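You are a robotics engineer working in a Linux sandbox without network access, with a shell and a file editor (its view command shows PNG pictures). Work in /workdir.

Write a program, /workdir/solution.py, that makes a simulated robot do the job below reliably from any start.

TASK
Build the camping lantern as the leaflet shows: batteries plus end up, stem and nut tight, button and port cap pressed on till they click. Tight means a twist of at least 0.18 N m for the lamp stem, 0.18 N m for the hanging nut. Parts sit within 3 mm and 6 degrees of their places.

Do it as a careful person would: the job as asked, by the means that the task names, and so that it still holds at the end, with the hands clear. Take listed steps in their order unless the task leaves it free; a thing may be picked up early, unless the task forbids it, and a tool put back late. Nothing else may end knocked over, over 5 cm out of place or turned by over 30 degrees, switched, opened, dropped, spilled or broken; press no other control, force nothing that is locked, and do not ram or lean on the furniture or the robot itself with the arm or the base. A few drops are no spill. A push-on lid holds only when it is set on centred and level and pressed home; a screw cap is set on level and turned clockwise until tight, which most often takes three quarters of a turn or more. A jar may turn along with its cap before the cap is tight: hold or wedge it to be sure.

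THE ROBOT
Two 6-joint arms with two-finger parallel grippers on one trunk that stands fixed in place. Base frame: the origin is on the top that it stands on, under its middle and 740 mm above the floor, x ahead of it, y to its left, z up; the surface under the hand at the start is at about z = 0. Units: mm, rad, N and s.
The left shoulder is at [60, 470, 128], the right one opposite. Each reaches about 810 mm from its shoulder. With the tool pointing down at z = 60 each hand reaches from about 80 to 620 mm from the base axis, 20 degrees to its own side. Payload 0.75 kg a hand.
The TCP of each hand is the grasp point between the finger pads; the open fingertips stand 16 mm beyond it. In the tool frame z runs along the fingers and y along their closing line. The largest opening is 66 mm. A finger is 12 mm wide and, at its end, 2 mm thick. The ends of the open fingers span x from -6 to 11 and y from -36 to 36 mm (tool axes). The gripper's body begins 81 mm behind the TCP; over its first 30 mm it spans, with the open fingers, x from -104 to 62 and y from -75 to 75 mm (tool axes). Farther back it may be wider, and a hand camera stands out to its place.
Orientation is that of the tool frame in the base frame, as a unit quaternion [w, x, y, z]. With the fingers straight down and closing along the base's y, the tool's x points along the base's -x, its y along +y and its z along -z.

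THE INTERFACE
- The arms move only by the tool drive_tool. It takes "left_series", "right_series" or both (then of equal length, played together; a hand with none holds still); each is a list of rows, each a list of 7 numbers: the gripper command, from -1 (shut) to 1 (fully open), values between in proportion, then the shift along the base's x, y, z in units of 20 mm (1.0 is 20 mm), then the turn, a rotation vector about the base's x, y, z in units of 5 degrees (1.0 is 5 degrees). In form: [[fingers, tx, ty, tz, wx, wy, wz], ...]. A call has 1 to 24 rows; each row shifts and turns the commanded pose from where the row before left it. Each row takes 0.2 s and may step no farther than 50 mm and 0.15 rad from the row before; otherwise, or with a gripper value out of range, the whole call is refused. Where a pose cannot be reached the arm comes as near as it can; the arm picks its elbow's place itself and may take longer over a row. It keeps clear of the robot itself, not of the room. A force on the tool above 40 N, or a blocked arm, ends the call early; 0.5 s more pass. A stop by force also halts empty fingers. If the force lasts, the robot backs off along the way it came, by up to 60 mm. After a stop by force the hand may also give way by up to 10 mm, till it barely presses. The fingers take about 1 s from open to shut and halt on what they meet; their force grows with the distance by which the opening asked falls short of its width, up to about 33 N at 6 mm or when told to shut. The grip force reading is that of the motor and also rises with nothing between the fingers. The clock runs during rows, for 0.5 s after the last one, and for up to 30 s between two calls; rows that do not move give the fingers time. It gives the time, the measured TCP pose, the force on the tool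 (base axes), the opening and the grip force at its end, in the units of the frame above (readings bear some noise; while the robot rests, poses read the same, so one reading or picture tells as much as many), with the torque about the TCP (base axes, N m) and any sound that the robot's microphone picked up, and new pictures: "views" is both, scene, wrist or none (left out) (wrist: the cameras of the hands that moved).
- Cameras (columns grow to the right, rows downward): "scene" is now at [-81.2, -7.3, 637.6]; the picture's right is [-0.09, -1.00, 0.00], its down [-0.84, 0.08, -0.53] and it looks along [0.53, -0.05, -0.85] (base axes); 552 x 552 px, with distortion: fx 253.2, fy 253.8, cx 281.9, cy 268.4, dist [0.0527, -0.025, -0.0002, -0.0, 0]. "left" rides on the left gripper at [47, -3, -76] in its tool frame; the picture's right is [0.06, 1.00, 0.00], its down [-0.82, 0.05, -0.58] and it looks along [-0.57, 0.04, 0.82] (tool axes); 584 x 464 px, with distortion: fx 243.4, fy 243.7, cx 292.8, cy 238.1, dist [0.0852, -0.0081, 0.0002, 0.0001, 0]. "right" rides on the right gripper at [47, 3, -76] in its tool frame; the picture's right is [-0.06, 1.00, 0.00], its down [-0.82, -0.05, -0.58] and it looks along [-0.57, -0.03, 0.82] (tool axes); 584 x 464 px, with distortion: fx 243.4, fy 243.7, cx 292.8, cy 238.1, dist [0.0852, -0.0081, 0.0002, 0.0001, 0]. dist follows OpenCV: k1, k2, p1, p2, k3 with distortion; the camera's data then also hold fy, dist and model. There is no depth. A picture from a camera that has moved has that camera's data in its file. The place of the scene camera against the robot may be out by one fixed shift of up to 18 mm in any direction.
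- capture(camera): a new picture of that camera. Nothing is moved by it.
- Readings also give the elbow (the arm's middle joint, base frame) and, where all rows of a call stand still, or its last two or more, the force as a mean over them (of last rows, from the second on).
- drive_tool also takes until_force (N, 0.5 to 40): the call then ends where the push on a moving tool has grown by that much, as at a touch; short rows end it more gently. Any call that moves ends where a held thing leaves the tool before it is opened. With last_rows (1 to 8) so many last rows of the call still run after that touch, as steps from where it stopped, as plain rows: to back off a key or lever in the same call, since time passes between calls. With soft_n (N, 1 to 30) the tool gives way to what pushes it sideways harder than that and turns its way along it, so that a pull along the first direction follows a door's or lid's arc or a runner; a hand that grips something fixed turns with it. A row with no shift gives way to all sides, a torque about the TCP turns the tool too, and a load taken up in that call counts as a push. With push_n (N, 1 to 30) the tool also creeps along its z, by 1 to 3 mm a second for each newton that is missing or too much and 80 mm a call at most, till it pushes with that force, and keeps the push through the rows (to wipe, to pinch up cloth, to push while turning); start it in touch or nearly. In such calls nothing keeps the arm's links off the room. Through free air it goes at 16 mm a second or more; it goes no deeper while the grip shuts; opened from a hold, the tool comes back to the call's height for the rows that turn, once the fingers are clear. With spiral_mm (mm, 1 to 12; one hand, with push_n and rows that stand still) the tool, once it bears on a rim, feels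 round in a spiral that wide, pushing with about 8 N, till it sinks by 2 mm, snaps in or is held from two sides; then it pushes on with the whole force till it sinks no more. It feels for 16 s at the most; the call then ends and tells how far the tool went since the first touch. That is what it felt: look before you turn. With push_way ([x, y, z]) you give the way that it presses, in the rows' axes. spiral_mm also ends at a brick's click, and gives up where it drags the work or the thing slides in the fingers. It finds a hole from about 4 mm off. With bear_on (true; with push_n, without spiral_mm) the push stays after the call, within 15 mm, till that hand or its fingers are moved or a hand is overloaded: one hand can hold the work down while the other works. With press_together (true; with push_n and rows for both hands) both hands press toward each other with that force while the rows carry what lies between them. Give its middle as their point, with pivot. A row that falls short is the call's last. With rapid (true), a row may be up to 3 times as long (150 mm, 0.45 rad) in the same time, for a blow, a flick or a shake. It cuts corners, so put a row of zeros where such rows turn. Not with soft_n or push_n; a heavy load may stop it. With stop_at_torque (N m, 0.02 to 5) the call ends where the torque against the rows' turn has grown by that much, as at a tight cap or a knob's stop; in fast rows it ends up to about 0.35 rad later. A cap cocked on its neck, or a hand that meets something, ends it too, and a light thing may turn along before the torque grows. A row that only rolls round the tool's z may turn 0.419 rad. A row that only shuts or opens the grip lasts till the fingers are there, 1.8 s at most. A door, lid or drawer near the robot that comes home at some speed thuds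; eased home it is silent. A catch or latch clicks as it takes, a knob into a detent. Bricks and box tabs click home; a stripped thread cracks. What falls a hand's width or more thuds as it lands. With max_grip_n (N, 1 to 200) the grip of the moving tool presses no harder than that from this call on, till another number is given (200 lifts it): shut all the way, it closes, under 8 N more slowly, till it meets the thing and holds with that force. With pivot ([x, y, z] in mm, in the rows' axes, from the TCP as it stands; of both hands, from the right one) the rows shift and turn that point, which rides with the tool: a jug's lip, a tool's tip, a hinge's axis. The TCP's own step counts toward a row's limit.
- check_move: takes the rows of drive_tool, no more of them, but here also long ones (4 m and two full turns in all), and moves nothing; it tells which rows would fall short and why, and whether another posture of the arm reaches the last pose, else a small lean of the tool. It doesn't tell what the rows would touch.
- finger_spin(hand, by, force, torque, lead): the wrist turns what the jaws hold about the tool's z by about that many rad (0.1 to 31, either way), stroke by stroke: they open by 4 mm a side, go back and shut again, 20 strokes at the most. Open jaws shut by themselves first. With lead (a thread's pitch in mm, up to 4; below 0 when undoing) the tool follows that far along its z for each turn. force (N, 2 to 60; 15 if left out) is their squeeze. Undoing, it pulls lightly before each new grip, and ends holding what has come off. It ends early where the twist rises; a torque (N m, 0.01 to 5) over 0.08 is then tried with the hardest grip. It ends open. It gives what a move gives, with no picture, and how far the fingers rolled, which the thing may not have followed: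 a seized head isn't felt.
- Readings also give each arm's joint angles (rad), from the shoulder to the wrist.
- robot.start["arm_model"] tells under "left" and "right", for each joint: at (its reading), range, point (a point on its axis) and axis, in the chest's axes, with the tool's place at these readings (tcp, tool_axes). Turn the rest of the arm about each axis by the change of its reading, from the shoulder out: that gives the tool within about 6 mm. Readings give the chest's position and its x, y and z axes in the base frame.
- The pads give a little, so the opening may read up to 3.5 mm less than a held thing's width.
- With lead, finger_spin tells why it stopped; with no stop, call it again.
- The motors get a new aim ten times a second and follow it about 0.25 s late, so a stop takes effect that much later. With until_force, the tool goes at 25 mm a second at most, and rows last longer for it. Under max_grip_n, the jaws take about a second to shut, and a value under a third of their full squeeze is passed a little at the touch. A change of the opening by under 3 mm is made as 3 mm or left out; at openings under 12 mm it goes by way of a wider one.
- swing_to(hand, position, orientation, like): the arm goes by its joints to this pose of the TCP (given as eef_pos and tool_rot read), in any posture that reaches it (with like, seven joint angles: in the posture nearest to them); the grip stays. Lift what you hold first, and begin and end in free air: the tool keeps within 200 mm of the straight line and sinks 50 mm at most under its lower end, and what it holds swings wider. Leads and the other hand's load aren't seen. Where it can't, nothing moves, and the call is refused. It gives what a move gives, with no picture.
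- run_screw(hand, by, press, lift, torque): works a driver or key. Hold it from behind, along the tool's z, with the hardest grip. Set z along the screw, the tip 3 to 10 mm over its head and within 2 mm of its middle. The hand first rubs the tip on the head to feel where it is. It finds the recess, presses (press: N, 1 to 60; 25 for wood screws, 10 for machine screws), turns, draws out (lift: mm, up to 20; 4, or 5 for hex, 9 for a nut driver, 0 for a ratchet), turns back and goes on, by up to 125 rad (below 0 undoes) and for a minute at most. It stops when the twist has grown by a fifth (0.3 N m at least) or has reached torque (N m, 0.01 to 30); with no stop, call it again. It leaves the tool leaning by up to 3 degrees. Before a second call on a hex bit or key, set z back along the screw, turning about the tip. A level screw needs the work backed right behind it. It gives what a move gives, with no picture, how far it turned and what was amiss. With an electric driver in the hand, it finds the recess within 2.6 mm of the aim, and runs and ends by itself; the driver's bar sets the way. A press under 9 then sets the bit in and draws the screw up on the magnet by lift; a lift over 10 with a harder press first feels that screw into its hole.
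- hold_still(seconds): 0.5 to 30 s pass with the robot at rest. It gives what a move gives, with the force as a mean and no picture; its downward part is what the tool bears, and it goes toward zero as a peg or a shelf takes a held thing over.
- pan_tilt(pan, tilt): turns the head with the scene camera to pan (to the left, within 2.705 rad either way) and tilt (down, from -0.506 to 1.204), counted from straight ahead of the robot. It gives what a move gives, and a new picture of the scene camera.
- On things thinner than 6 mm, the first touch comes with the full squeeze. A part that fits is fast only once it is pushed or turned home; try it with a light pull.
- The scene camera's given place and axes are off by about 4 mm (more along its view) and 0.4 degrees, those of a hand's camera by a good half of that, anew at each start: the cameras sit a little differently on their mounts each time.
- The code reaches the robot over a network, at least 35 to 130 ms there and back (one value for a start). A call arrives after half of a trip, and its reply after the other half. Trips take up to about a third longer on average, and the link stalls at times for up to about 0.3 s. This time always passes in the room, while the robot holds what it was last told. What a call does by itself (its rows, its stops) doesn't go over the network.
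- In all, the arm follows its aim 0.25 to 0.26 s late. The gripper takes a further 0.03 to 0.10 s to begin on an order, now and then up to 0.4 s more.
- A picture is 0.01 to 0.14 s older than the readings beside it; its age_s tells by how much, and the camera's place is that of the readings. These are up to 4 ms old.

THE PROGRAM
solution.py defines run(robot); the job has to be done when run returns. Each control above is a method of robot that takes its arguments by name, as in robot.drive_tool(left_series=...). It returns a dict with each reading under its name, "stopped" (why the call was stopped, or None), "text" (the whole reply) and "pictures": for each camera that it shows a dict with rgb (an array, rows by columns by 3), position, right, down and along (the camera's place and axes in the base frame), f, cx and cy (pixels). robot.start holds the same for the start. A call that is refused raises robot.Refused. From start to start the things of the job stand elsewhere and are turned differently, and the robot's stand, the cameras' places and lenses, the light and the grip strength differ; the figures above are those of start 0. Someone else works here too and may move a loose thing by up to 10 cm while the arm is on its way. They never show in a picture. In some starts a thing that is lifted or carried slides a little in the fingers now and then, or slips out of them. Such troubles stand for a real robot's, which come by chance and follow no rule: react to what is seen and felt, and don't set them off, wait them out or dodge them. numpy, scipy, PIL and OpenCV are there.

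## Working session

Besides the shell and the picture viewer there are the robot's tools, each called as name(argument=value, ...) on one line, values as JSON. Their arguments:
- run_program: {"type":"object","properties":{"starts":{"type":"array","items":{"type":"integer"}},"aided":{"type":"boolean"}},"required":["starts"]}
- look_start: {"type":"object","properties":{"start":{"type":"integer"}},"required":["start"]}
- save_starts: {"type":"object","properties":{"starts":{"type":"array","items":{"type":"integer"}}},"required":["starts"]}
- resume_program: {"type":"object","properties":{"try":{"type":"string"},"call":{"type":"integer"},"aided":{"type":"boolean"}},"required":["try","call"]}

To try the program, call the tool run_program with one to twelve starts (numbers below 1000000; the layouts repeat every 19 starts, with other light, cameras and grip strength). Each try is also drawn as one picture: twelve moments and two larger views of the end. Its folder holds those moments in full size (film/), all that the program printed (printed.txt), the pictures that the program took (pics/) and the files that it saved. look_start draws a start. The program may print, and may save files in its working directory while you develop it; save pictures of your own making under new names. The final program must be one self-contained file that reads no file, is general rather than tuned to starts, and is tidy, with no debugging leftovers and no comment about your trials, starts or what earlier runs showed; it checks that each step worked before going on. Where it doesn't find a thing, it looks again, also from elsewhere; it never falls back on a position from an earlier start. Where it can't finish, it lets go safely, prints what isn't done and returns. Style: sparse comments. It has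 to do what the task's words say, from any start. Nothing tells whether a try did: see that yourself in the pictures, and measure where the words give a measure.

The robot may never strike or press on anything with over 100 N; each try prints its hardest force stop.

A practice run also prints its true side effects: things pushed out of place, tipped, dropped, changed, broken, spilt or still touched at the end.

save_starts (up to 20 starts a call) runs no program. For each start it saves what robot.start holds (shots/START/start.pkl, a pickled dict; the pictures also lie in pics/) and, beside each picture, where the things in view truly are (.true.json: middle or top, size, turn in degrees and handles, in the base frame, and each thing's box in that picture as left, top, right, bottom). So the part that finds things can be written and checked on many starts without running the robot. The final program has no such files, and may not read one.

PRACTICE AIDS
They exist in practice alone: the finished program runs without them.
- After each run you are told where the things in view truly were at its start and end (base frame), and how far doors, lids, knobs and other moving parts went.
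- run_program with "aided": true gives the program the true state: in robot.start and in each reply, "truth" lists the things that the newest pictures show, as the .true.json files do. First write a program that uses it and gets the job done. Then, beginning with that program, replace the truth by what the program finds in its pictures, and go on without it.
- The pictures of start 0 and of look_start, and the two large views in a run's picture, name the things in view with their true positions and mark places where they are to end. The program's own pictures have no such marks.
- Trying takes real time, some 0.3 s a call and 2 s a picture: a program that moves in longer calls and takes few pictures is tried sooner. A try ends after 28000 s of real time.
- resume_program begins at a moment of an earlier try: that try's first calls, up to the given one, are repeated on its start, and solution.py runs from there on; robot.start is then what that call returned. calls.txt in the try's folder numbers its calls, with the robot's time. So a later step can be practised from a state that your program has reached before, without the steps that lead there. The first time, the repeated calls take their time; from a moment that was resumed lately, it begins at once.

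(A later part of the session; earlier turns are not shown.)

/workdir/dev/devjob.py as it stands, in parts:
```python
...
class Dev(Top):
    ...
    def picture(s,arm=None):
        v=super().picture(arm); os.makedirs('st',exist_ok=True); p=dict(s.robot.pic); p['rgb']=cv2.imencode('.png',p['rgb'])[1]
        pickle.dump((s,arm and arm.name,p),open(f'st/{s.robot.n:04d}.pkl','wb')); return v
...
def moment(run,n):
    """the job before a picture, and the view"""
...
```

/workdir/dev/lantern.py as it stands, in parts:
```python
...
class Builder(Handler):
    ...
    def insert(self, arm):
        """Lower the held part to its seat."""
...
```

```bash
cd /workdir; cat src/h_build.py; cat dev/sol_full.py; cat dev/devjob.py; cat build.py
```

```text
# ---------------------------------------------------------------- building

SEATS = {  # heights of a part's foot: clear of what it goes on, where fits begin, as far as it is lowered, and home
    'button': (48, [48], 44, 41.5), 'cap': (48, [48], 44, 41.5), 'battery': (40, [40], 11, 12), 'cover': (100, [80], 41, 42),
    'stem': (100, [100], 94, 88), 'seal': (225, [], 85, 86), 'diffuser': (225, [168], 87.5, 88),
    'globe': (225, [88], 82, 78), 'rod': (72, [40], 23, 20), 'reflector': (225, [225, 178], 171, 171.5),
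    'hood': (225, [214, 180], 171.5, 172), 'nut': (225, [225], 221, 211)}
PITCHES = {'seal': [50]}
FREE_STROKES = {'stem': 3, 'nut': 5}
TIGHT = 0.33


class Builder(Handler):
    """The steps of the leaflet."""

    def spot(self, thing, z):
        return carry(self.base.pose(), (*thing.place, z))

    def foot(self, thing):
        return carry(inv(self.base.pose()), thing.at)

    def surroundings(self, arm, thing):
        return arm.obstacles([thing] + self.every('stem') * (thing.kind == 'seal'), alone=True)

    def plan(self, thing, T):
        """The arm, azimuth and pitch with which a part at T is best taken so that it can be fitted."""
        top, _, low, _ = SEATS[thing.kind]
        seat, best, chosen = self.spot(thing, low) + grip_point(thing), np.inf, None
        for arm in self.arms:
            cloud = self.surroundings(arm, thing)
            if thing.lies:
                yaw = bearing(T[:3, 2])
                ways = [([yaw], p, p + 90) for p in (-38, -30, -20, -10, 0)] + [([yaw + PI], 50, -40)]
            else:
                ways = [(self.azimuths(arm, T[:3, 3]), p, p) for p in PITCHES.get(thing.kind, (0, 10, 20, 30, 40, -10, -20))]
            for azimuths, before, after in ways:
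                cost = (abs(before) + abs(after)) * DEG
                first, take = min((self.taking(arm, thing, a, before * DEG, cloud, T), a) for a in azimuths)
                if cost + first + 1 < best:
                    second = min(self.effort(arm, grip(thing.kind, seat, a, after * DEG), top - low + 20,
                                             GRIPS[thing.kind][2] + 12, cloud) for a in self.azimuths(arm, seat))
                    if cost + first + second < best:
                        best, chosen = cost + first + second, (arm, take, before * DEG)
        return chosen

    def handy(self, point, margin=0):
        """Whether a lantern there is near enough for one hand to screw its nut on and for the other to help."""
        near, far = sorted(norm((point - arm.shoulder)[:2]) for arm in self.arms)
        return near < 492 - margin and far < 560 - margin and point[0] > 160 + margin

    def draw_near(self):
        """Bring the base within good reach, clearing parts from its way if need be."""
        for _ in range(7):
            if self.handy(self.base.at):
                return
            now = self.base.pose()
            goals = [(self.hindering(self.base, 16, now, T), T) for T in self.places(self.base, (0, -25, 25))
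                     if self.handy(T[:3, 3], 12)]
            in_way, T = min(goals, key=lambda goal: sum(1 if t and t.kind in SEATS else 99 for t in goal[0]))
            if not in_way:
                self.move(self.base, [T for in_way, T in goals if not in_way])
            elif thing := in_way[0]:
                self.move(thing, (P for P in self.places(thing) if min(apart(P, T)[0], apart(P, now)[0]) > 160 + thing.shape.radius
                                  and not self.hindering(thing, 35, P)))
        raise Trouble('the base cannot be brought within reach')

    def compare(self, arm, jostled=0.7):
        """Look at the lantern with both hands' cameras. Returns the things that are seen."""
        self.world.state.loosen(self.base.index, jostled * JOSTLE)
        seen = {t for a in (arm, self.other(arm)) for t, there in self.look(a, self.base)[1].items() if there}
        if not any(self.base in (t, t.parent) for t in seen):
            self.base.found = False
            raise Trouble('the base is not where it was')
        return seen

    def insert(self, arm):
        """Lower the held part to its seat."""
        thing, helper = arm.load, self.other(arm)
        top, fits, low, _ = SEATS[thing.kind]
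        force = 27 if thing.kind == 'globe' else 7  # the globe drives the seal home
        slender = thing.kind == 'rod'  # it turns in the fingers if its foot is rubbed about
        seat, cloud = self.spot(thing, low), self.surroundings(arm, thing)
        cost, azimuth = min((self.effort(arm, self.holding(arm, seat, a), top - low + 20, arm.width + 10, cloud), a)
                            for a in self.azimuths(arm, seat))
        if cost == np.inf:
            self.lay_aside(arm)
            raise Trouble(f'the {thing.kind} was badly held')

        def at(z, turn=0):
            return self.holding(arm, self.spot(thing, z) + aside, azimuth + turn)

        def lower(z, step, give=7):
            return arm.feed(at(z), thing.relative()[:3, 3], step, give)

        def enter(fit):
            lower(fit + 11, 12)
            self.compare(arm)
            across, doubt = thing.doubt(self.base)
            if slender and doubt > 0.47:
                self.post(helper, self.spot(thing, fit), work, across)
                self.compare(arm, 0)
            if lower(max(fit - 4, low), 2, force) or not fits:
                return True
            for turn in (0.15, -0.15, 0) * (thing.kind == 'hood'):  # this sweeps leaning rods under its rim
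                if thing.at[2] > fit - 2.5:
                    arm.line(at(thing.at[2], turn), push_n=4, push_way=[0, 0, -1])
            if thing.at[2] > fit - 2.5 and not slender:
                arm.push(force + 1, spiral_mm=3)
            return thing.at[2] < fit - 2.5

        def withdraw(z):
            arm.line(shifted(arm.pose(), Z * (z - thing.at[2])))
            self.world.state.loosen(thing.index, 3 * SLIDE)
            self.compare(arm)
        first, aside = max(fits + [low + 3]), 0
        work = [at(z) for z in np.linspace(low, top + 30, 6)]
        self.post(helper, self.spot(thing, 0.8 * first), work)
        arm.travel(at(top + 20))
        self.compare(arm)
        for fit in fits or [first]:
            for attempt in itertools.count():
                if enter(fit):
                    break
                withdraw(fit + 22 if attempt < 3 else top + 20)
                if attempt == 3:
                    raise Trouble(f'the {thing.kind} does not go on')
                aside = level(2.4 * attempt) * 0.5 * attempt
        for harder in (force + 3, 26) if fits and not lower(low, 8, force) and not slender else ():
            if thing.at[2] > low + 3:
                arm.push(harder, spiral_mm=3)
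        if thing.kind == 'globe':
            arm.push(force)
        if slender:
            self.compare(arm)
        if fits and (thing.at[2] > low + 5 or norm(self.foot(thing)[:2] - thing.place) > 5):
            withdraw(top + 20)
            raise Trouble(f'the {thing.kind} does not go home')

    def fetch(self, thing):
        way = self.plan(thing, thing.pose())
        if not way:
            free = (T for T in self.places(thing, (0, -45, 45, -90, 90, -135, 135, 180) if thing.lies else (0,), 60)
                    if not self.hindering(thing, 45, T))
            self.move(thing, (T for T in free if self.plan(thing, T)))
            raise Trouble(f'the {thing.kind} was hard to get at')
        self.pick(way[0], thing, *way[1:])

    def leave(self, arm):
        thing, z = arm.load, arm.load.at[2]
        self.release(arm)
        thing.put(self.base, upright(*thing.place, z), np.array([0.7, 0.7, 2, 0.025, 0.025, 0]))
        thing.fitted = True

    def balance(self, arm):
        """Leave the held rod standing straight in its hole, taking it again if it tips."""
        rod = arm.load
        for attempt in range(5):
            point = carry(rod.relative(), grip_point(rod))

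            def over(z):
                return shifted(arm.pose(), self.spot(rod, z) + grip_point(rod) - carry(arm.pose(), point))
            arm.settle(over(21.5), point, 0.5)
            arm.feed(over(19.3), point, 1.5, 3)
            self.leave(arm)
            if rod not in self.compare(arm, 1) or lean(rod.pose()) < 1.2 * DEG or attempt == 4:
                return
            arm.set_jaws(30)
            arm.settle(shifted(arm.pose(), carry(rod.pose(), grip_point(rod)) - carry(arm.pose(), PAD)), within=1)
            self.close(arm, rod)

    def put_on(self, thing):
        if thing.parent not in self.arms:
            self.fetch(thing)
        arm, self.clicks = thing.parent, 0
        self.insert(arm)
        (self.balance if thing.kind == 'rod' else self.leave)(arm)
        if thing.kind == 'globe':
            self.one('seal').put(self.base, upright(0, 0, thing.at[2] - 8), np.array([0.3, 0.3, 2, 0.01, 0.01, 0]))
        arm.shift(Z * 30)
        self.confirm(arm, thing)

    def confirm(self, arm, thing):
        """Make sure that a part has stayed on the lantern: if it doesn't show there, look for it on the table."""
        seen = self.compare(arm, 2.5)
        print(thing.kind, thing in seen, (self.foot(thing) - (*thing.place, 0)).round(1), round(lean(thing.pose()) / DEG, 1))
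        arm.shift(Z * 15 + 45 * np.cross(Z, arm.pose()[:3, 1]) * (thing.kind == 'seal'))
        if thing not in seen and thing.kind != 'globe':
            thing.found = False
            self.survey()
            thing.found, thing.fitted = True, thing.parent is self.base
            if not thing.fitted:
                raise Trouble(f'the {thing.kind} fell off')

    def approach(self, thing, z, rise, width, pitches):
        """Bring the better placed hand to rise above a height on a fitted part. Returns its arm, azimuth and pitch."""
        point, ways = self.spot(thing, z), []
        for arm in self.arms:
            cloud = arm.obstacles([thing], alone=True)
            ways += [(self.effort(arm, tool_at(point, a, p * DEG), rise, width, cloud) + 3 * p * DEG
                      + apart(arm.pose(), tool_at(point, a, p * DEG))[1] / 3 + norm(point - arm.shoulder) / 200, arm, a, p * DEG)
                     for a in self.azimuths(arm, point) for p in pitches]
        cost, arm, azimuth, pitch = min(ways, key=lambda way: way[0])
        if cost == np.inf:
            raise Trouble(f'no hand gets at the fitted {thing.kind}')
        self.post(self.other(arm), self.spot(thing, 0.8 * z), [tool_at(point + Z * h, azimuth, pitch) for h in (0, rise)])
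        arm.set_jaws(width)
        arm.travel(tool_at(point + Z * rise, azimuth, pitch))
        self.compare(arm)
        return arm, azimuth, pitch

    def press(self, thing):
        """Press the button or the cap with shut fingertips till it clicks."""
        arm, azimuth, pitch = self.approach(thing, 66, 30, 0, (0, 10, 20))
        arm.settle(shifted(tool_at(self.spot(thing, 76), azimuth, pitch), -8 * pitch * level(azimuth)), within=1)
        arm.push(28 + 2 * bool(self.failures))
        arm.shift(Z * 40)
        if not self.clicks:
            self.confirm(arm, thing)
            if self.failures < 3:
                raise Trouble(f'the {thing.kind} did not click')

    def brace(self, arm, work):
        """Hold the base down with the idle hand's fingertips, clear of the other hand's poses of work."""
        worker, best, chosen = self.other(arm), -np.inf, None
        fixed = arm.obstacles([self.base], alone=True)
        moving = np.vstack([worker.cloud(inverse(worker.shoulder, T, False)) for T in work])
        for side, pitch, turn, roll in itertools.product(range(4), (30, 40, 50, 60), range(-60, 61, 20), (0, -1, 1)):
            point = carry(self.base.pose(), (58 + 3 * (side == 3)) * level(side * PI / 2) + Z * DECK)
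            R = heading(arm.outward(point) + turn * DEG, pitch * DEG) @ rot(Z * roll * PI / 2)
            T = frame(point - R @ (5, 0, 16), R)
            q = arm.joints(T)
            if q is not None and q[4] > 0.35 and arm.joints(shifted(T, Z * 15 - 30 * R[:, 2])) is not None:
                merit = min(arm.clearance(q, fixed, 0), 6) * 5 - abs(turn) / 20 - pitch / 20 + 30
                if merit > best and (merit := merit - max(30 - arm.clearance(q, moving, 0), 0)) > best:
                    best, chosen = merit, T
        if chosen is None:
            raise Trouble('no hand can hold the base')
        arm.jaws = -1.0
        arm.travel(shifted(chosen, Z * 15 - 30 * chosen[:3, 2]))
        arm.line(shifted(chosen, Z * 8))
        arm.settle(shifted(chosen, Z * 5), within=1)
        arm.drive([], rest=8, push_n=12, push_way=[0, 0, -1], bear_on=True)

    def twist(self, arm, angle, rows, **options):
        """Roll the wrist clockwise by an angle a row. Returns the torque against it and whether it was stopped."""
        axis = arm.reading[:3, 2]
        reply = arm.send([np.r_[0, 0, 0, axis * angle]] * rows + [REST] * 3, **options)
        return -axis @ reply[arm.name + '_torque'], bool(reply['stopped'])

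    def stroke(self, arm, pace):
        """Turn as far as the wrist allows, and gently once it gets stiff. True when the thread is tight."""
        while arm.q[5] < 2.7 - pace:
            torque, stopped = self.twist(arm, pace, min(int((2.75 - arm.q[5]) / pace), 21), stop_at_torque=0.1, push_n=3)
            for _ in range(20 * (stopped or torque > 0.15)):
                if arm.q[5] < 2.95 and self.twist(arm, 0.015, 1)[0] > TIGHT:
                    return True
        return False

    def screw(self, thing):
        height, _, width, _ = GRIPS[thing.kind]
        arm = self.approach(thing, thing.at[2] + height, 30, width + 14, (0,))[0]
        helper = self.other(arm)
        arm.line(grip(thing.kind, self.spot(thing, thing.at[2] + height + 3), bearing(-arm.pose()[:3, 0]), 0))
        self.brace(helper, [arm.pose() @ upright(0, 0, 10, a) for a in np.arange(0, 2 * PI, 0.4)])
        tight, there = False, True
        for _ in range(11):
            thing.put(self.base, upright(0, 0, thing.at[2]), np.array([0.2, 0.2, 1.5, 0.003, 0.003, 0]))
            self.twist(arm, (-2.7 - arm.q[5]) / 15, 15)
            self.world.state.loosen(self.base.index, 2 * JOSTLE)
            self.look(arm, self.base)
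            arm.settle(grip(thing.kind, carry(thing.pose(), Z * height), bearing(-arm.pose()[:3, 0]), 0))
            arm.set_jaws(0)
            if there := arm.width > width - 6:
                thing.strokes += 1
                tight = self.stroke(arm, 0.26 if thing.strokes <= FREE_STROKES[thing.kind] else 0.1)
            arm.set_jaws(width + 13)
            arm.shift(Z * 12)
            if tight or not there:
                break
        helper.shift(Z * 30 - 30 * helper.pose()[:3, 2])
        thing.put(self.base, upright(0, 0, SEATS[thing.kind][3] + 1), np.array([0.2, 0.2, 3, 0.003, 0.003, 0]))
        arm.shift(Z * 30)
        self.confirm(arm, thing)
        if not tight:
            raise Trouble(f'the {thing.kind} does not get tight')

    def install(self, thing):
        for arm in self.arms:
            if arm.load and arm.load is not thing:
                self.lay_aside(arm)
        self.survey()
        if not thing.known:
            raise Trouble(f'the {thing.kind} is nowhere to be seen')
        self.draw_near()
        if not thing.fitted:
            self.put_on(thing)
        finish = {'button': self.press, 'cap': self.press, 'stem': self.screw, 'nut': self.screw}
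        if thing.kind in finish:
            finish[thing.kind](thing)

    def recover(self):
        """Open a hand that has lost its load or was stopped at work, and see whether the load fell back into the rack."""
        for arm in self.arms:
            if (thing := arm.load) and not arm.held_width:
                self.release(arm, 24)
                thing.found = thing.source[0] is self.rack
                if thing.found:
                    thing.put(*thing.source, np.array([1, 1, 0, 0.03, 0.03, 0]) if thing.kind == 'rod' else 5 * JOSTLE)
                    thing.found = bool(self.look(arm, self.rack)[1].get(thing))
                arm.shift(Z * 40)
            elif not arm.load and arm.jaws == -1 and arm.width > 3:
                arm.set_jaws(arm.width + 14)

    def insist(self, step, *arguments):
        for self.failures in range(6):
            try:
                self.recover()
                return step(*arguments)
            except Trouble:
                if self.failures == 5:
                    raise

    def steps(self):
        places = {'battery': WELLS, 'rod': ROD_HOLES, **{kind: [place] for kind, place in PINS.items()}}
        for kind in SEATS:
            for thing, place in zip(self.every(kind), places.get(kind, [(0, 0)])):
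                thing.place, thing.strokes = np.array(place, float), 0
                yield thing
import sys; sys.path.insert(0,'/workdir/dev')
from devjob import *
import re
ST=int(re.search(r'start(\d+)',os.getcwd())[1])
def drop(j,t,i):
    for a in sorted(j.arms,key=lambda a:-a.at[2]): j.park(a)
    j.turn_head(0); j.look(); n0=j.robot.n
    j.fetch(t); arm=t.parent; p=t.at; arm.load=None; t.put(None,t.pose(),np.zeros(6)); t.found=False
    arm.jaws=min((arm.width+5)/33-1,1); far=(i+ST)%2
    if far: arm.jaws,w=-1.0,arm.jaws; arm.shift(Z*40); arm.jaws=w
    arm.shift(Z*15+far*30*level(arm.q[0]+PI+j.chance.uniform(-1.5,1.5))); arm.set_jaws(66); arm.shift(Z*40)
    j.park(arm); j.look(); n1=j.robot.n; ns=[]
    for turn in (-45,45):
        az=arm.outward(p)+turn*DEG
        for pitch in (0,.2,.4):
            T=tool_at(p*(1,1,0)+(30-250*pitch)*level(az)+Z*(200 if t.kind in('rod','stem') else 150),az,pitch)
            if j.effort(arm,T,0,66,arm.obstacles())<6: arm.travel(T); j.look(arm); ns.append(j.robot.n); break
    print(t.kind,far,n0,n1,*ns,end='; ')
def main(j):
    j.wake()
    for a in j.arms: j.insist(j.calibrate,a)
    for i,t in enumerate(list(j.steps())):
        if ST<100: j.insist(j.install,t)
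        elif t.kind!='seal':
            try: drop(j,t,i)
            except Trouble as e: print(t.kind,e); j.recover()
def run(robot): guarded(main,robot)
from dbg import *
import time,os,lantern
def log(*a,loud=False,**k):
    with open('log.txt','a') as f: print(*a,file=f,**k)
    if loud: print(*a,**k)
lantern.print=log
class Tap:
    """logs calls; pictures go to png files"""
    def __init__(s,robot,n=0): s.r=robot; s.start=robot.start; s.log=[('start',{},robot.start)]; s.Refused=robot.Refused; s.n=n; s.last=robot.start
    def __getattr__(s,n):
        if n.startswith('__'): raise AttributeError(n)
        def f(**k):
            s.n+=1; r=getattr(s.r,n)(**k)
            if n=='capture': s.pic=r['pictures'][k['camera']]; s.pic['truth']=r.get('truth')
            else:
                s.last=r
                with open('moves.pkl','ab') as f: pickle.dump((s.n,n,k,{a:b for a,b in r.items() if a not in('pictures',)}),f)
                extra={a:b for a,b in r.items() if not a.startswith(('left','right','chest','head','pictures','text')) and a!='t' and b}
                extra.pop('stops so far',0); extra.pop('truth',0)
                if 'until_force' in k: extra={}; log('~',end='')
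                pass
                if extra: log(' ',s.n,n,' '.join(f'{a}: {str(b)[:70 if a=='stopped' else 200]}' for a,b in extra.items() if not a.startswith('stopped ')),loud=any(w in r['text'] for w in ('thud','crack','out of reach')))
            return r
        return f
def show(seen): return ' '.join(f"{'' if ok else '!'}{t.kind[:4]}:{t.support:.2f},{t.surprise:.0f}" for t,ok in seen.items() if ok is not None)
Top=getattr(lantern,'Builder',None) or Handler
class Dev(Top):
    verbose=0
    def __getstate__(s): return {k:v for k,v in s.__dict__.items() if k!='robot'}
    def picture(s,arm=None):
        v=super().picture(arm); os.makedirs('st',exist_ok=True); p=dict(s.robot.pic); p['rgb']=cv2.imencode('.png',p['rgb'])[1]
        pickle.dump((s,arm and arm.name,p),open(f'st/{s.robot.n:04d}.pkl','wb')); return v
    def look(s,arm=None,*a,**k):
        v,seen=super().look(arm,*a,**k)
        log(' ',s.robot.n,'look',arm.name[0] if arm else 's',show(dict(list(seen.items())[:3])),' '.join('!'+t.kind[:4] for t,ok in list(seen.items())[3:] if ok is False),*[(s.foot(x.load).round(1),round(lean(x.load.pose())/DEG,1),seen.get(x.load),x.width) for x in s.arms if x.load])
        return v,seen
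    def mark(s,tag=''):
        pickle.dump(s,open(f'mark{s.robot.n}.pkl','wb')); print('MARK',s.robot.n,tag)
    def say(s,arm,tag,goal=None):
        r=s.robot.last; o=''
        if tag=='dn': print('(%.1f %.1f %.1f F%.0f)'%(*(s.foot(arm.load)-(*goal,0)),r[arm.name+'_ft_force'][2]),end=''); return
        if arm.load:
            B=inv(s.base.pose())@arm.load.pose(); p=B[:3,3].copy()
            if goal is not None: p[:2]-=goal[:2]
            o='foot %s tilt %.1f'%(p.round(1),lean(B)/DEG)
        print(' ',s.robot.n,tag,o,'w %.1f'%arm.width,'F',r[arm.name+'_ft_force'],r['stopped'] or '',r.get('sound') or r.get('sounds') or '')
def begin(robot): return Dev(Tap(robot))
def resume(robot,run,n):
    j=pickle.load(open(glob.glob(f'/workdir/runs/{run}*/mark{n}.pkl')[0],'rb')); j.robot=Tap(robot,n)
    for t in j.things: t.shape=SHAPES[t.kind]
    for a in j.arms:
        if 'left_eef_pos' in robot.start: a.read(robot.start)
    return j
def moment(run,n):
    """the job before a picture, and the view"""
    j,name,p=pickle.load(open(min(glob.glob(f'/workdir/runs/{run}*/st/*.pkl'),key=lambda f:abs(int(f[-8:-4])-n)),'rb')); p['rgb']=cv2.imdecode(p['rgb'],1)
    for t in j.things: t.shape=SHAPES[t.kind]
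    j.clicks=0
    class R:
        Refused=KeyError
        def capture(s,camera): return {'pictures':{camera:p}}
    for a in j.arms:
        if not hasattr(a,"sag"): a.sag=j.world.state.add(np.zeros(6)); a.lever=np.zeros(6)
    for t in j.things:
        if 'known' in t.__dict__: t.found=t.__dict__.pop('known'); t.fitted=False
    if not j.rack.found and not j.one('stem').parent:
        for thing, place in zip(j.every('stem') + j.every('rod'), [(0, 0)] + SOCKETS): thing.put(j.rack, upright(*place, RACK_BOARD[5]), np.zeros(6)); thing.found = True
    j.__dict__.setdefault('failures',0); j.__dict__.setdefault('chance',np.random.default_rng(0))
    j.robot=R(); j.__class__=Top; arm=name and j.arms[name=='right']
    return j,arm
Shape.__reduce__=lambda s:(int,())
_line=Arm.correct
def line(s,T,*a,**k):
    r=_line(s,T,*a,**k); j=s.job
    if s.load and s.load is not j.base and getattr(s.load,'place',None) is not None:
        f=j.foot(s.load)-(*s.load.place,0)
        if norm(f[:2])<30: log('(%.1f %.1f %.1f F%.0f)'%(*f,r[s.name+'_ft_force'][2]),end='')
    return r
Arm.correct=line
def wrapm(name,loud,after=None):
    if not hasattr(Top,name): return
    def f(s,*a,**k):
        d=' '.join(x.kind if isinstance(x,Thing) else x.name[0] if isinstance(x,Arm) else '%.0f'%(x/DEG) if isinstance(x,float) and name=='pick' else '' for x in a)
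        log('\n%d %s %s'%(s.robot.n,name,d))
        try: r=getattr(Top,name)(s,*a,**k)
        except Trouble as e: log(s.robot.n,name,d,'TROUBLE',e,loud=not getattr(e,'told',0)); e.told=1; raise
        log(s.robot.n,name,' '.join(d.split()),after(s,r,*a,**k) if after else '',loud=loud); return r
    setattr(Dev,name,f)
wrapm('pick',0,lambda s,r,arm,t,*a,**k:'w%.1f'%arm.width)
wrapm('move',1,lambda s,r,t,*a:t.at.round())
wrapm('install',0,lambda s,r,t,*a,**k:'%s tilt %.1f'%((s.foot(t)-(*t.place,0)).round(1),lean(t.pose())/DEG))
def twist(s,arm,*a,**k):
    r=Top.twist(s,arm,*a,**k); log('[%.1f %.2f%s z%.1f]'%(arm.q[5]/DEG,r[0],'S'*r[1],arm.at[2]),end=''); return r
Dev.twist=twist
for n in ('post','brace','park','release','approach','survey'): wrapm(n,0)
def guarded(main,robot):
    import traceback
    j=begin(robot)
    try: main(j)
    except Exception as e:
        print('FAILED',j.robot.n,repr(e),[(f.name,f.lineno) for f in traceback.extract_tb(e.__traceback__) if 'lantern' in f.filename][-4:])
    j.mark()
import glob
src=''.join(open(f).read() for f in sorted(glob.glob('/workdir/src/*.py'))).rstrip()+'\n'
open('/workdir/dev/lantern.py','w').write(src)
print(src.count('\n'),'lines')
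```

```bash
cd /workdir; ls runs | tail -15; cat dev/see.py dev/lg.py dev/mv.py dev/ed.py; cat dev/dbg.py
```

```text
037_start5
037_start6
037_start7
038_start100
038_start101
038_start102
038_start103
038_start19
038_start22
038_start24
038_start27
038_start28
038_start31
038_start32
038_start36
"""see.py RUN [kind] n n n : overlays after the look"""
from devjob import *
cv2.imwrite('/workdir/v/z.png',np.zeros((8,8,3),np.uint8)); run=sys.argv[1]; a=sys.argv[2:]; kind=None; dots=True; ims=[]
for n in a:
    if n=='raw': dots=False; continue
    if n=='dots': dots=True; continue
    if n=='all': kind=None; continue
    if not n.isdigit(): kind=n; continue
    j,arm=moment(run,int(n)); v,seen=j.look(arm)
    if kind:
        k,*pad=kind.split(':'); t=min(j.every(k),key=lambda t:min(norm(t.middle-x.at) for x in j.arms) if t.known else 1e9)
        im=zoom(j.world,v,t,size=340,pad=float(pad[0]) if pad else 1.5,dots=dots)
    else: im=overlay(j.world,v,1 if len(a)>2 else 2,flip=bool(arm),mask=False,things=None if dots else [Thing(Filter(),'cap')])
    cv2.putText(im,n,(4,16),0,.55,(0,255,255),2); ims.append(im)
tile(ims,min(len(ims),4 if kind else 2))
"""lg.py RUN a b [width]: log lines between call numbers"""
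import sys,glob,re
f=glob.glob(f'/workdir/runs/{sys.argv[1]}*/log.txt')[0]; a,b=int(sys.argv[2]),int(sys.argv[3]); w=int(sys.argv[4]) if len(sys.argv)>4 else 400; n=0
for l in open(f):
    l=re.sub(r"\s*\d+ \w+ truth: .*","",l); l=re.sub(r"truth: .*","",l); l=re.sub(r"\d+ drive_tool stopped.*changed by as.*","~",l)
    m=re.search(r'(?:^|\s)(\d+) [a-z]',l)
    if m: n=int(m[1])
    l=re.sub(r'\s+',' ',l.replace('(array(','').replace(' ,',',')).strip()
    if a<=n<=b and l and not re.match(r'\d+ (post|park|release|approach|brace)[ a-z]*$',l): print(l if len(l)<w else l[:w//3]+' ... '+l[-2*w//3:])
"""mv.py RUN a b : the moves"""
from dbg import *
def moves(run):
    f=open(glob.glob(f'/workdir/runs/{run}*/moves.pkl')[0],'rb'); out=[]
    while 1:
        try: out.append(pickle.load(f))
        except EOFError: return out
if __name__=='__main__':
  for n,name,k,r in moves(sys.argv[1]):
    if int(sys.argv[2])<=n<=int(sys.argv[3]):
        for h in ('left','right'):
            if h+'_series' in k or k.get('hand')==h:
                rows=np.array(k.get(h+'_series',[[0]*7]))
                print(n,name[:6],h[0],'t%.0f'%r['t'],len(rows),'j%.2f'%rows[-1,0],(rows[:,1:4].sum(0)*20).round(1),{a:b for a,b in k.items() if 'series' not in a and a!='hand'} or '',r[h+'_eef_pos'],'w',r[h+'_width'],'g',r[h+'_finger_force'],'F',r[h+'_ft_force'],*(['T',r[h+'_torque']] if len(sys.argv)>4 else []),(r['stopped'] or '')[:60],r.get('heard') or '')
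def sub(f,a,b):
    f='/workdir/src/'+f if '/' not in f else f
    s=open(f).read(); assert s.count(a)==1,(f,a,s.count(a)); open(f,'w').write(s.replace(a,b))
def cut(f,a,b,new):
    """replace from the start of a up to (not including) b"""
    f='/workdir/src/'+f if '/' not in f else f
    s=open(f).read(); assert s.count(a)==1,(f,a,s.count(a)); i=s.index(a); j=s.index(b,i+1) if b else len(s); open(f,'w').write(s[:i]+new+s[j:])
import sys,glob,pickle,json
from lantern import *
np.set_printoptions(suppress=True,linewidth=220,precision=2,legacy='1.25')
def loadlog(run): return pickle.load(open(glob.glob(f'/workdir/runs/{run}*')[0]+'/log.pkl','rb'))
def overlay(world,view,z=2,things=None,flip=True,mask=True):
    im=np.clip(view.rgb[...,::-1],0,255).astype(np.uint8).copy()
    if mask: im[view.usable==0]=(im[view.usable==0]*.7+(50,0,0)).astype(np.uint8)
    im=cv2.resize(im,None,fx=z,fy=z,interpolation=cv2.INTER_CUBIC)
    for t in (things or world.things):
        if t.known:
            p,_=world.outline(view,t,t.pose())
            for u in view.project(carry(t.pose(),p)): cv2.circle(im,tuple(np.round(((u+.5)*z-.5)*8).astype(int)),6,(255,0,255),-1,cv2.LINE_AA,3)
    return np.ascontiguousarray(im[::-1,::-1]) if flip else im
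def tile(ims,cols,f='/workdir/v/z.png'):
    h=max(i.shape[0] for i in ims); w=max(i.shape[1] for i in ims)
    ims=[cv2.copyMakeBorder(i,0,h-i.shape[0],0,w-i.shape[1],0) for i in ims]
    while len(ims)%cols: ims.append(ims[0]*0)
    cv2.imwrite(f,np.vstack([np.hstack(ims[i:i+cols]) for i in range(0,len(ims),cols)]))
def zoom(world,view,t,size=440,pad=1.15,dots=True):
    uv=view.project(carry(t.pose(),t.shape.cloud)); c=(uv.max(0)+uv.min(0))/2; h=(uv.max(0)-uv.min(0)).max()/2*pad+3; z=size/2/h
    s=1 if view.camera.parent is None else -1
    M=np.array([[s*z,0,size/2-s*z*c[0]],[0,s*z,size/2-s*z*c[1]]])
    im=cv2.warpAffine((255*(np.clip(view.rgb[...,::-1],0,255)/255)**.8).astype(np.uint8),M,(size,size),flags=cv2.INTER_CUBIC)
    if dots:
        p,_=world.outline(view,t,t.pose())
        for u in view.project(carry(t.pose(),p))@M[:,:2].T+M[:,2]: cv2.circle(im,tuple(np.round(u*8).astype(int)),8,(255,0,255),-1,cv2.LINE_AA,3)
    return im
def plot(panels,f='/workdir/v/z.png',w=1200,h=190):
    out=[]; cols=[(200,0,0),(0,0,220),(0,150,0),(0,0,0),(200,0,200),(0,160,200)]
    for ys in panels:
        im=np.full((h,w,3),255,np.uint8); lo=min(np.min(y) for y in ys); hi=max(np.max(y) for y in ys)+1e-6; n=max(len(y) for y in ys)
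        st=10**np.floor(np.log10((hi-lo)/1.5)); 
        for g in np.arange(np.ceil(lo/st),hi/st)*st:
            v=int(h-8-(g-lo)/(hi-lo)*(h-16)); cv2.line(im,(40,v),(w,v),(225,225,225)); cv2.putText(im,'%g'%round(g,3),(0,v+3),0,.35,(0,0,0))
        for y,c in zip(ys,cols):
            p=np.c_[45+np.arange(len(y))*(w-50)/n,h-8-(np.array(y)-lo)/(hi-lo)*(h-16)].astype(np.int32); cv2.polylines(im,[p],False,c,1,cv2.LINE_AA)
            for q in p: cv2.circle(im,tuple(map(int,q)),2,c,-1)
        im[-1]=0; out.append(im)
    cv2.imwrite(f,np.vstack(out))
def scatter(sets,lim,size=400):
    im=np.full((size,size,3),255,np.uint8); cols=[(200,0,0),(0,0,220),(0,150,0)]
    for g in np.arange(-4,4.1,.25):
        u=int(size/2+g/lim*size/2); c=(0,0,0) if g==0 else (190,)*3 if g%1==0 else (232,)*3; cv2.line(im,(u,0),(u,size),c); cv2.line(im,(0,u),(size,u),c)
    cv2.line(im,(0,size),(size,0),(150,)*3)
    for (x,y),c in zip(sets,cols):
        for a,b in zip(x,y): cv2.circle(im,(int(size/2+a/lim*size/2),int(size/2-b/lim*size/2)),2,c,-1)
    return im
```

```bash
cd /workdir; for s in 31 22 28; do echo == $s; grep -n "TROUBLE" runs/038_start$s*/log.txt | cut -c1-150 | head -40; done
```

```text
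== 31
515:638 pick r globe 36 30 TROUBLE the globe is not where it was
516:638 install globe TROUBLE the globe is not where it was
538:642 pick r globe 36 30 TROUBLE the globe is not where it was
539:642 install globe TROUBLE the globe is not where it was
576:697 install globe TROUBLE the globe does not go home
605:735 install globe TROUBLE the globe does not go home
636:784 install globe TROUBLE the globe does not go home
668:823 install globe TROUBLE the right hand is far off its line
== 22
195:179 install button TROUBLE the button did not click
244:206 install button TROUBLE the button did not click
279:224 park r TROUBLE the right arm fell short
291:229 install button TROUBLE the button fell off
572:556 pick l cover -48 10 TROUBLE the cover slipped in the fingers
573:556 install cover TROUBLE the cover slipped in the fingers
775:850 pick r globe 29 20 TROUBLE the globe is not where it was
776:850 install globe TROUBLE the globe is not where it was
798:854 pick r globe 30 30 TROUBLE the globe is not where it was
799:854 install globe TROUBLE the globe is not where it was
821:858 pick r globe 45 20 TROUBLE the globe is not where it was
822:858 install globe TROUBLE the globe is not where it was
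859:913 install globe TROUBLE the globe does not go home
891:963 install globe TROUBLE the globe does not go home
920:1001 install globe TROUBLE the globe does not go home
== 28
137:106 pick r cap 51 0 TROUBLE the cap is not where it was
138:106 install cap TROUBLE the cap is not where it was
431:464 brace r  TROUBLE no free way for the right arm
432:464 install stem TROUBLE no free way for the right arm
571:675 pick l globe -84 30 TROUBLE the globe is not where it was
572:675 install globe TROUBLE the globe is not where it was
594:681 pick l globe -99 40 TROUBLE the globe is not where it was
595:681 install globe TROUBLE the globe is not where it was
617:687 pick l globe -99 40 TROUBLE the globe is not where it was
618:687 install globe TROUBLE the globe is not where it was
656:759 install globe TROUBLE the globe does not go home
687:831 install globe TROUBLE the globe does not go home
718:904 install globe TROUBLE the globe does not go home
```

```bash
cd /workdir/dev; python lg.py 038_start31 630 655 200; python lg.py 038_start28 668 700 200; python see.py 038_start31 globe:1.8 636 638 640 642; cp ../v/z.png ../v/a.png;  python see.py 038_start28 globe:1.8 671 673 675 681; python -c "
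import cv2,numpy as np
cv2.imwrite('/workdir/v/z.png',np.vstack([cv2.imread('/workdir/v/a.png'),cv2.imread('/workdir/v/z.png')]))"
```

```text
630 look r base:0.81,1 cove:0.79,0 !glob
diffuser True [ 0.2 -0.1 88.5] 0.1
631 install diffuser [ 0.2 -0.1 88.5] tilt 0.1
631 install globe
631 survey
636 look s leaf:0.83,0 base:0.82,0 hood:0.71,0 !cove !cap
636 survey
636 pick r globe 36 30
638 look r leaf:0.74,8 !glob
638 pick r globe 36 30 TROUBLE the globe is not where it was
638 install globe TROUBLE the globe is not where it was
638 install globe
638 survey
640 look s leaf:0.80,0 base:0.82,0 hood:0.71,0 !cove !cap
640 survey
640 pick r globe 36 30
642 look r leaf:0.78,4 !glob
642 pick r globe 36 30 TROUBLE the globe is not where it was
642 install globe TROUBLE the globe is not where it was
642 install globe
642 survey
644 look s leaf:0.82,0 base:0.82,0 hood:0.71,0 !cove !cap
644 survey
644 pick r globe 21 40
646 look r leaf:0.83,2
648 look r leaf:0.78,2
651 look r leaf:0.73,1
655 look r leaf:0.75,1 !glob [158.5, 218.5, 54.5]), 0.7, False, 57.0)
655 pick r globe 21 40 w57.0
672 look s leaf:0.89,1 base:0.79,0 hood:0.80,0 !cove !cap
672 survey
672 pick l globe -84 30
675 look l !glob
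675 pick l globe -84 30 TROUBLE the globe is not where it was
675 install globe TROUBLE the globe is not where it was
675 install globe
675 survey
678 look s leaf:0.90,0 base:0.81,0 hood:0.78,0 !cap
678 survey
678 pick l globe -99 40
681 look l !glob
681 pick l globe -99 40 TROUBLE the globe is not where it was
681 install globe TROUBLE the globe is not where it was
681 install globe
681 survey
684 look s leaf:0.90,0 base:0.81,0 hood:0.80,0 !cap
684 survey
684 pick l globe -99 40
687 look l !glob
687 pick l globe -99 40 TROUBLE the globe is not where it was
687 install globe TROUBLE the globe is not where it was
687 install globe
687 survey
690 look s leaf:0.90,0 base:0.82,0 hood:0.78,0 !cap
690 survey
690 pick r globe 21 40
693 look r base:0.81,1 cove:0.60,0
695 look r base:0.87,0
698 look r base:0.81,1 cove:0.84,0
```

View /workdir/v/z.png

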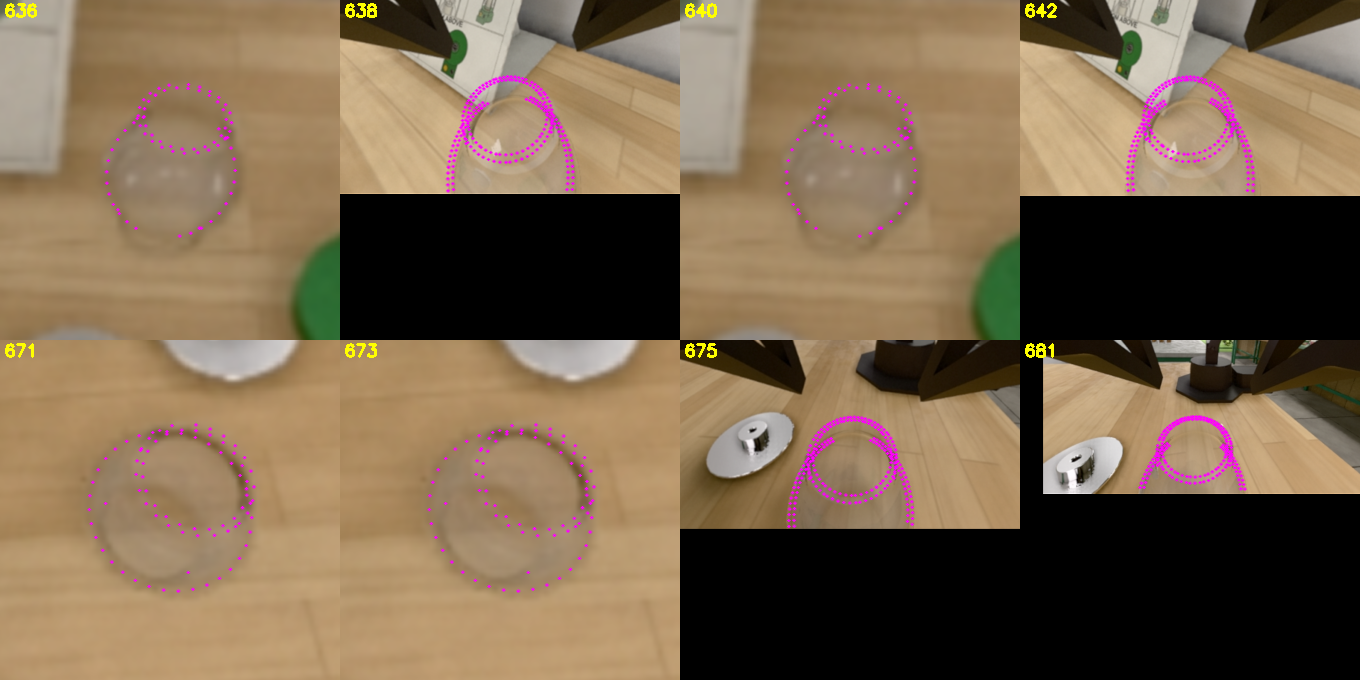

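```bash
cd /workdir/dev; cat > /tmp/r.py <<'E'
import sys; sys.path.insert(0,'/workdir/dev')
from devjob import *
for run,ns in (('038_start31',(638,642,646,648,651)),('038_start28',(675,681,687,693)),('038_start22',(850,854,858))):
    for n in ns:
        j,arm=moment(run,n); t=j.one('globe'); v=j.picture(arm); was=t.at; a=arm.at
        ok=j.world.fit(v,t); print(run,n,ok,'%.2f %.2f %.0f'%(t.support,t.colour,t.surprise),(t.at-was).round(1),(arm.at-a).round(1))
E
python /tmp/r.py
```

```text
038_start31 638 False 0.42 0.40 6 [0. 0. 0.] [0. 0. 0.]
038_start31 642 False 0.16 0.43 7 [0. 0. 0.] [0. 0. 0.]
038_start31 646 True 0.51 0.54 7 [-5.3 -1.7  0. ] [ 0.8  0.8 -1.8]
038_start31 648 True 0.39 0.93 0 [-0.4  0.3  0. ] [0.1 0.1 0.7]
038_start31 651 True 0.26 0.88 3 [ 0.1 -0.   0. ] [-0.2 -0.2  0.7]
038_start28 675 False 0.46 0.32 4 [0. 0. 0.] [0. 0. 0.]
038_start28 681 False 0.42 0.20 4 [0. 0. 0.] [0. 0. 0.]
038_start28 687 False 0.36 0.24 4 [0. 0. 0.] [0. 0. 0.]
038_start28 693 True 0.66 0.46 7 [-2.  -1.4  0. ] [-0.2 -0.7 -4.4]
038_start22 850 False 0.50 0.37 5 [0. 0. 0.] [0. 0. 0.]
038_start22 854 False 0.53 0.34 13 [0. 0. 0.] [0. 0. 0.]
038_start22 858 False 0.29 0.35 6 [0. 0. 0.] [0. 0. 0.]
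```

```bash
cd /workdir/dev; python lg.py 038_start100 225 242 200; python mv.py 038_start100 228 240; python lg.py 038_start28 455 470 200; grep -n "TROUBLE" ../runs/038_start36/log.txt | cut -c1-120; python see.py 038_start100 stem:1.3 231 233 236 238
```

```text
237 drive_tool stopped: stopped in row 4 (left hand): the force on the tool passed its limit a
237 pick l stem 11 10 TROUBLE the left arm stopped in row 4 (left  ... nd): the force on the tool passed its limit at 40 N (the readings are from after the stop); the commanded pose is now the measured one
240 look s leaf:0.89,0 base:0.82,0 hood:0.70,0
240 pick l diffuser -64 30
228 drive_ l t438 4 j0.24 [-0.8 -0.2 -3.8]  [598.2, 358.3, 79.6] w 41.0 g 0.2 F [-7.9, 2.7, 13.6]  
229 drive_ l t440 4 j0.24 [-0.7 -0.2 -3.6]  [598.1, 358.0, 79.6] w 41.0 g 0.1 F [1.0, 0.9, 19.9]  
230 drive_ l t441 4 j0.24 [-0.6 -0.  -3.6]  [597.5, 358.0, 79.4] w 41.0 g 0.1 F [-6.3, 1.8, 21.4]  
231 drive_ l t443 4 j0.24 [-0.2 -0.  -3.5]  [599.7, 356.8, 79.4] w 41.0 g 0.1 F [-8.2, 2.9, 22.9]  
232 drive_ l t444 4 j0.24 [-1.2  2.6 -3.4]  [599.2, 356.8, 79.3] w 41.0 g 0.1 F [0.5, 0.0, 25.5]  
233 drive_ l t445 4 j0.24 [-1.3  0.8 -3.3]  [598.0, 356.9, 78.9] w 41.0 g 0.0 F [3.9, -0.9, 30.4]  
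234 drive_ l t447 4 j0.24 [-0.4  0.8 -3. ]  [598.0, 357.0, 78.9] w 41.0 g 0.0 F [-7.2, 1.5, 30.1]  
235 drive_ l t448 4 j0.24 [-0.4  0.7 -3. ]  [598.6, 360.3, 78.9] w 41.0 g 0.1 F [-14.7, 4.0, 28.9]  
236 drive_ l t450 4 j0.24 [-1.2 -3.7 -3. ]  [599.0, 360.5, 78.6] w 41.0 g 0.1 F [-19.6, 5.0, 30.5]  
237 drive_ l t451 4 j0.24 [-2.  -1.5 -5.5]  [600.8, 358.4, 79.3] w 41.0 g 0.0 F [10.2, -2.6, 5.2] stopped in row 4 (left hand): the force on the tool passed i 
238 drive_ l t456 24 j0.24 [-277.9  140.1  220. ]  [327.8, 498.1, 305.1] w 41.0 g 0.2 F [8.8, 0.7, 5.7]  
239 drive_ l t458 3 j0.24 [-14.8   2.   -0. ]  [313.6, 500.0, 306.8] w 41.0 g 0.1 F [9.1, 1.0, 5.4]  
456 look l base:0.82,0 leaf:0.93,1 cove:0.46,0
457 look r base:0.66,2 cove:0.84,0 rack:0.82,1 !rod !butt !cap
stem True [ 0.4 0.2 91.3] 1.2
462 look l base:0.91,0 leaf:0.92,1 cove:0.49,0
463 look r cove:0.84,1 rack:0.78,1 !rod
464 brace r TROUBLE no free way for the right arm
464 install stem TROUBLE no free way for the right arm
465 install stem
465 survey
470 look s leaf:0.94,0 base:0.80,0 hood:0.79,0 !cap
470 survey
160:120 install button TROUBLE the base is not where it was
495:516 brace l  TROUBLE no free way for the left arm
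496:516 install stem TROUBLE no free way for the left arm
557:603 pick r seal -9 50 TROUBLE the right arm fell short
558:603 install seal TROUBLE the right arm fell short
580:610 pick r seal -9 50 TROUBLE the right arm fell short
581:610 install seal TROUBLE the right arm fell short
698:786 install globe TROUBLE the globe does not go home
735:845 install globe TROUBLE the globe does not go home
765:887 install globe TROUBLE the globe does not go home
797:933 install globe TROUBLE the globe does not go home
828:1001 install globe TROUBLE the globe does not go home
858:1046 install globe TROUBLE the globe does not go home
```

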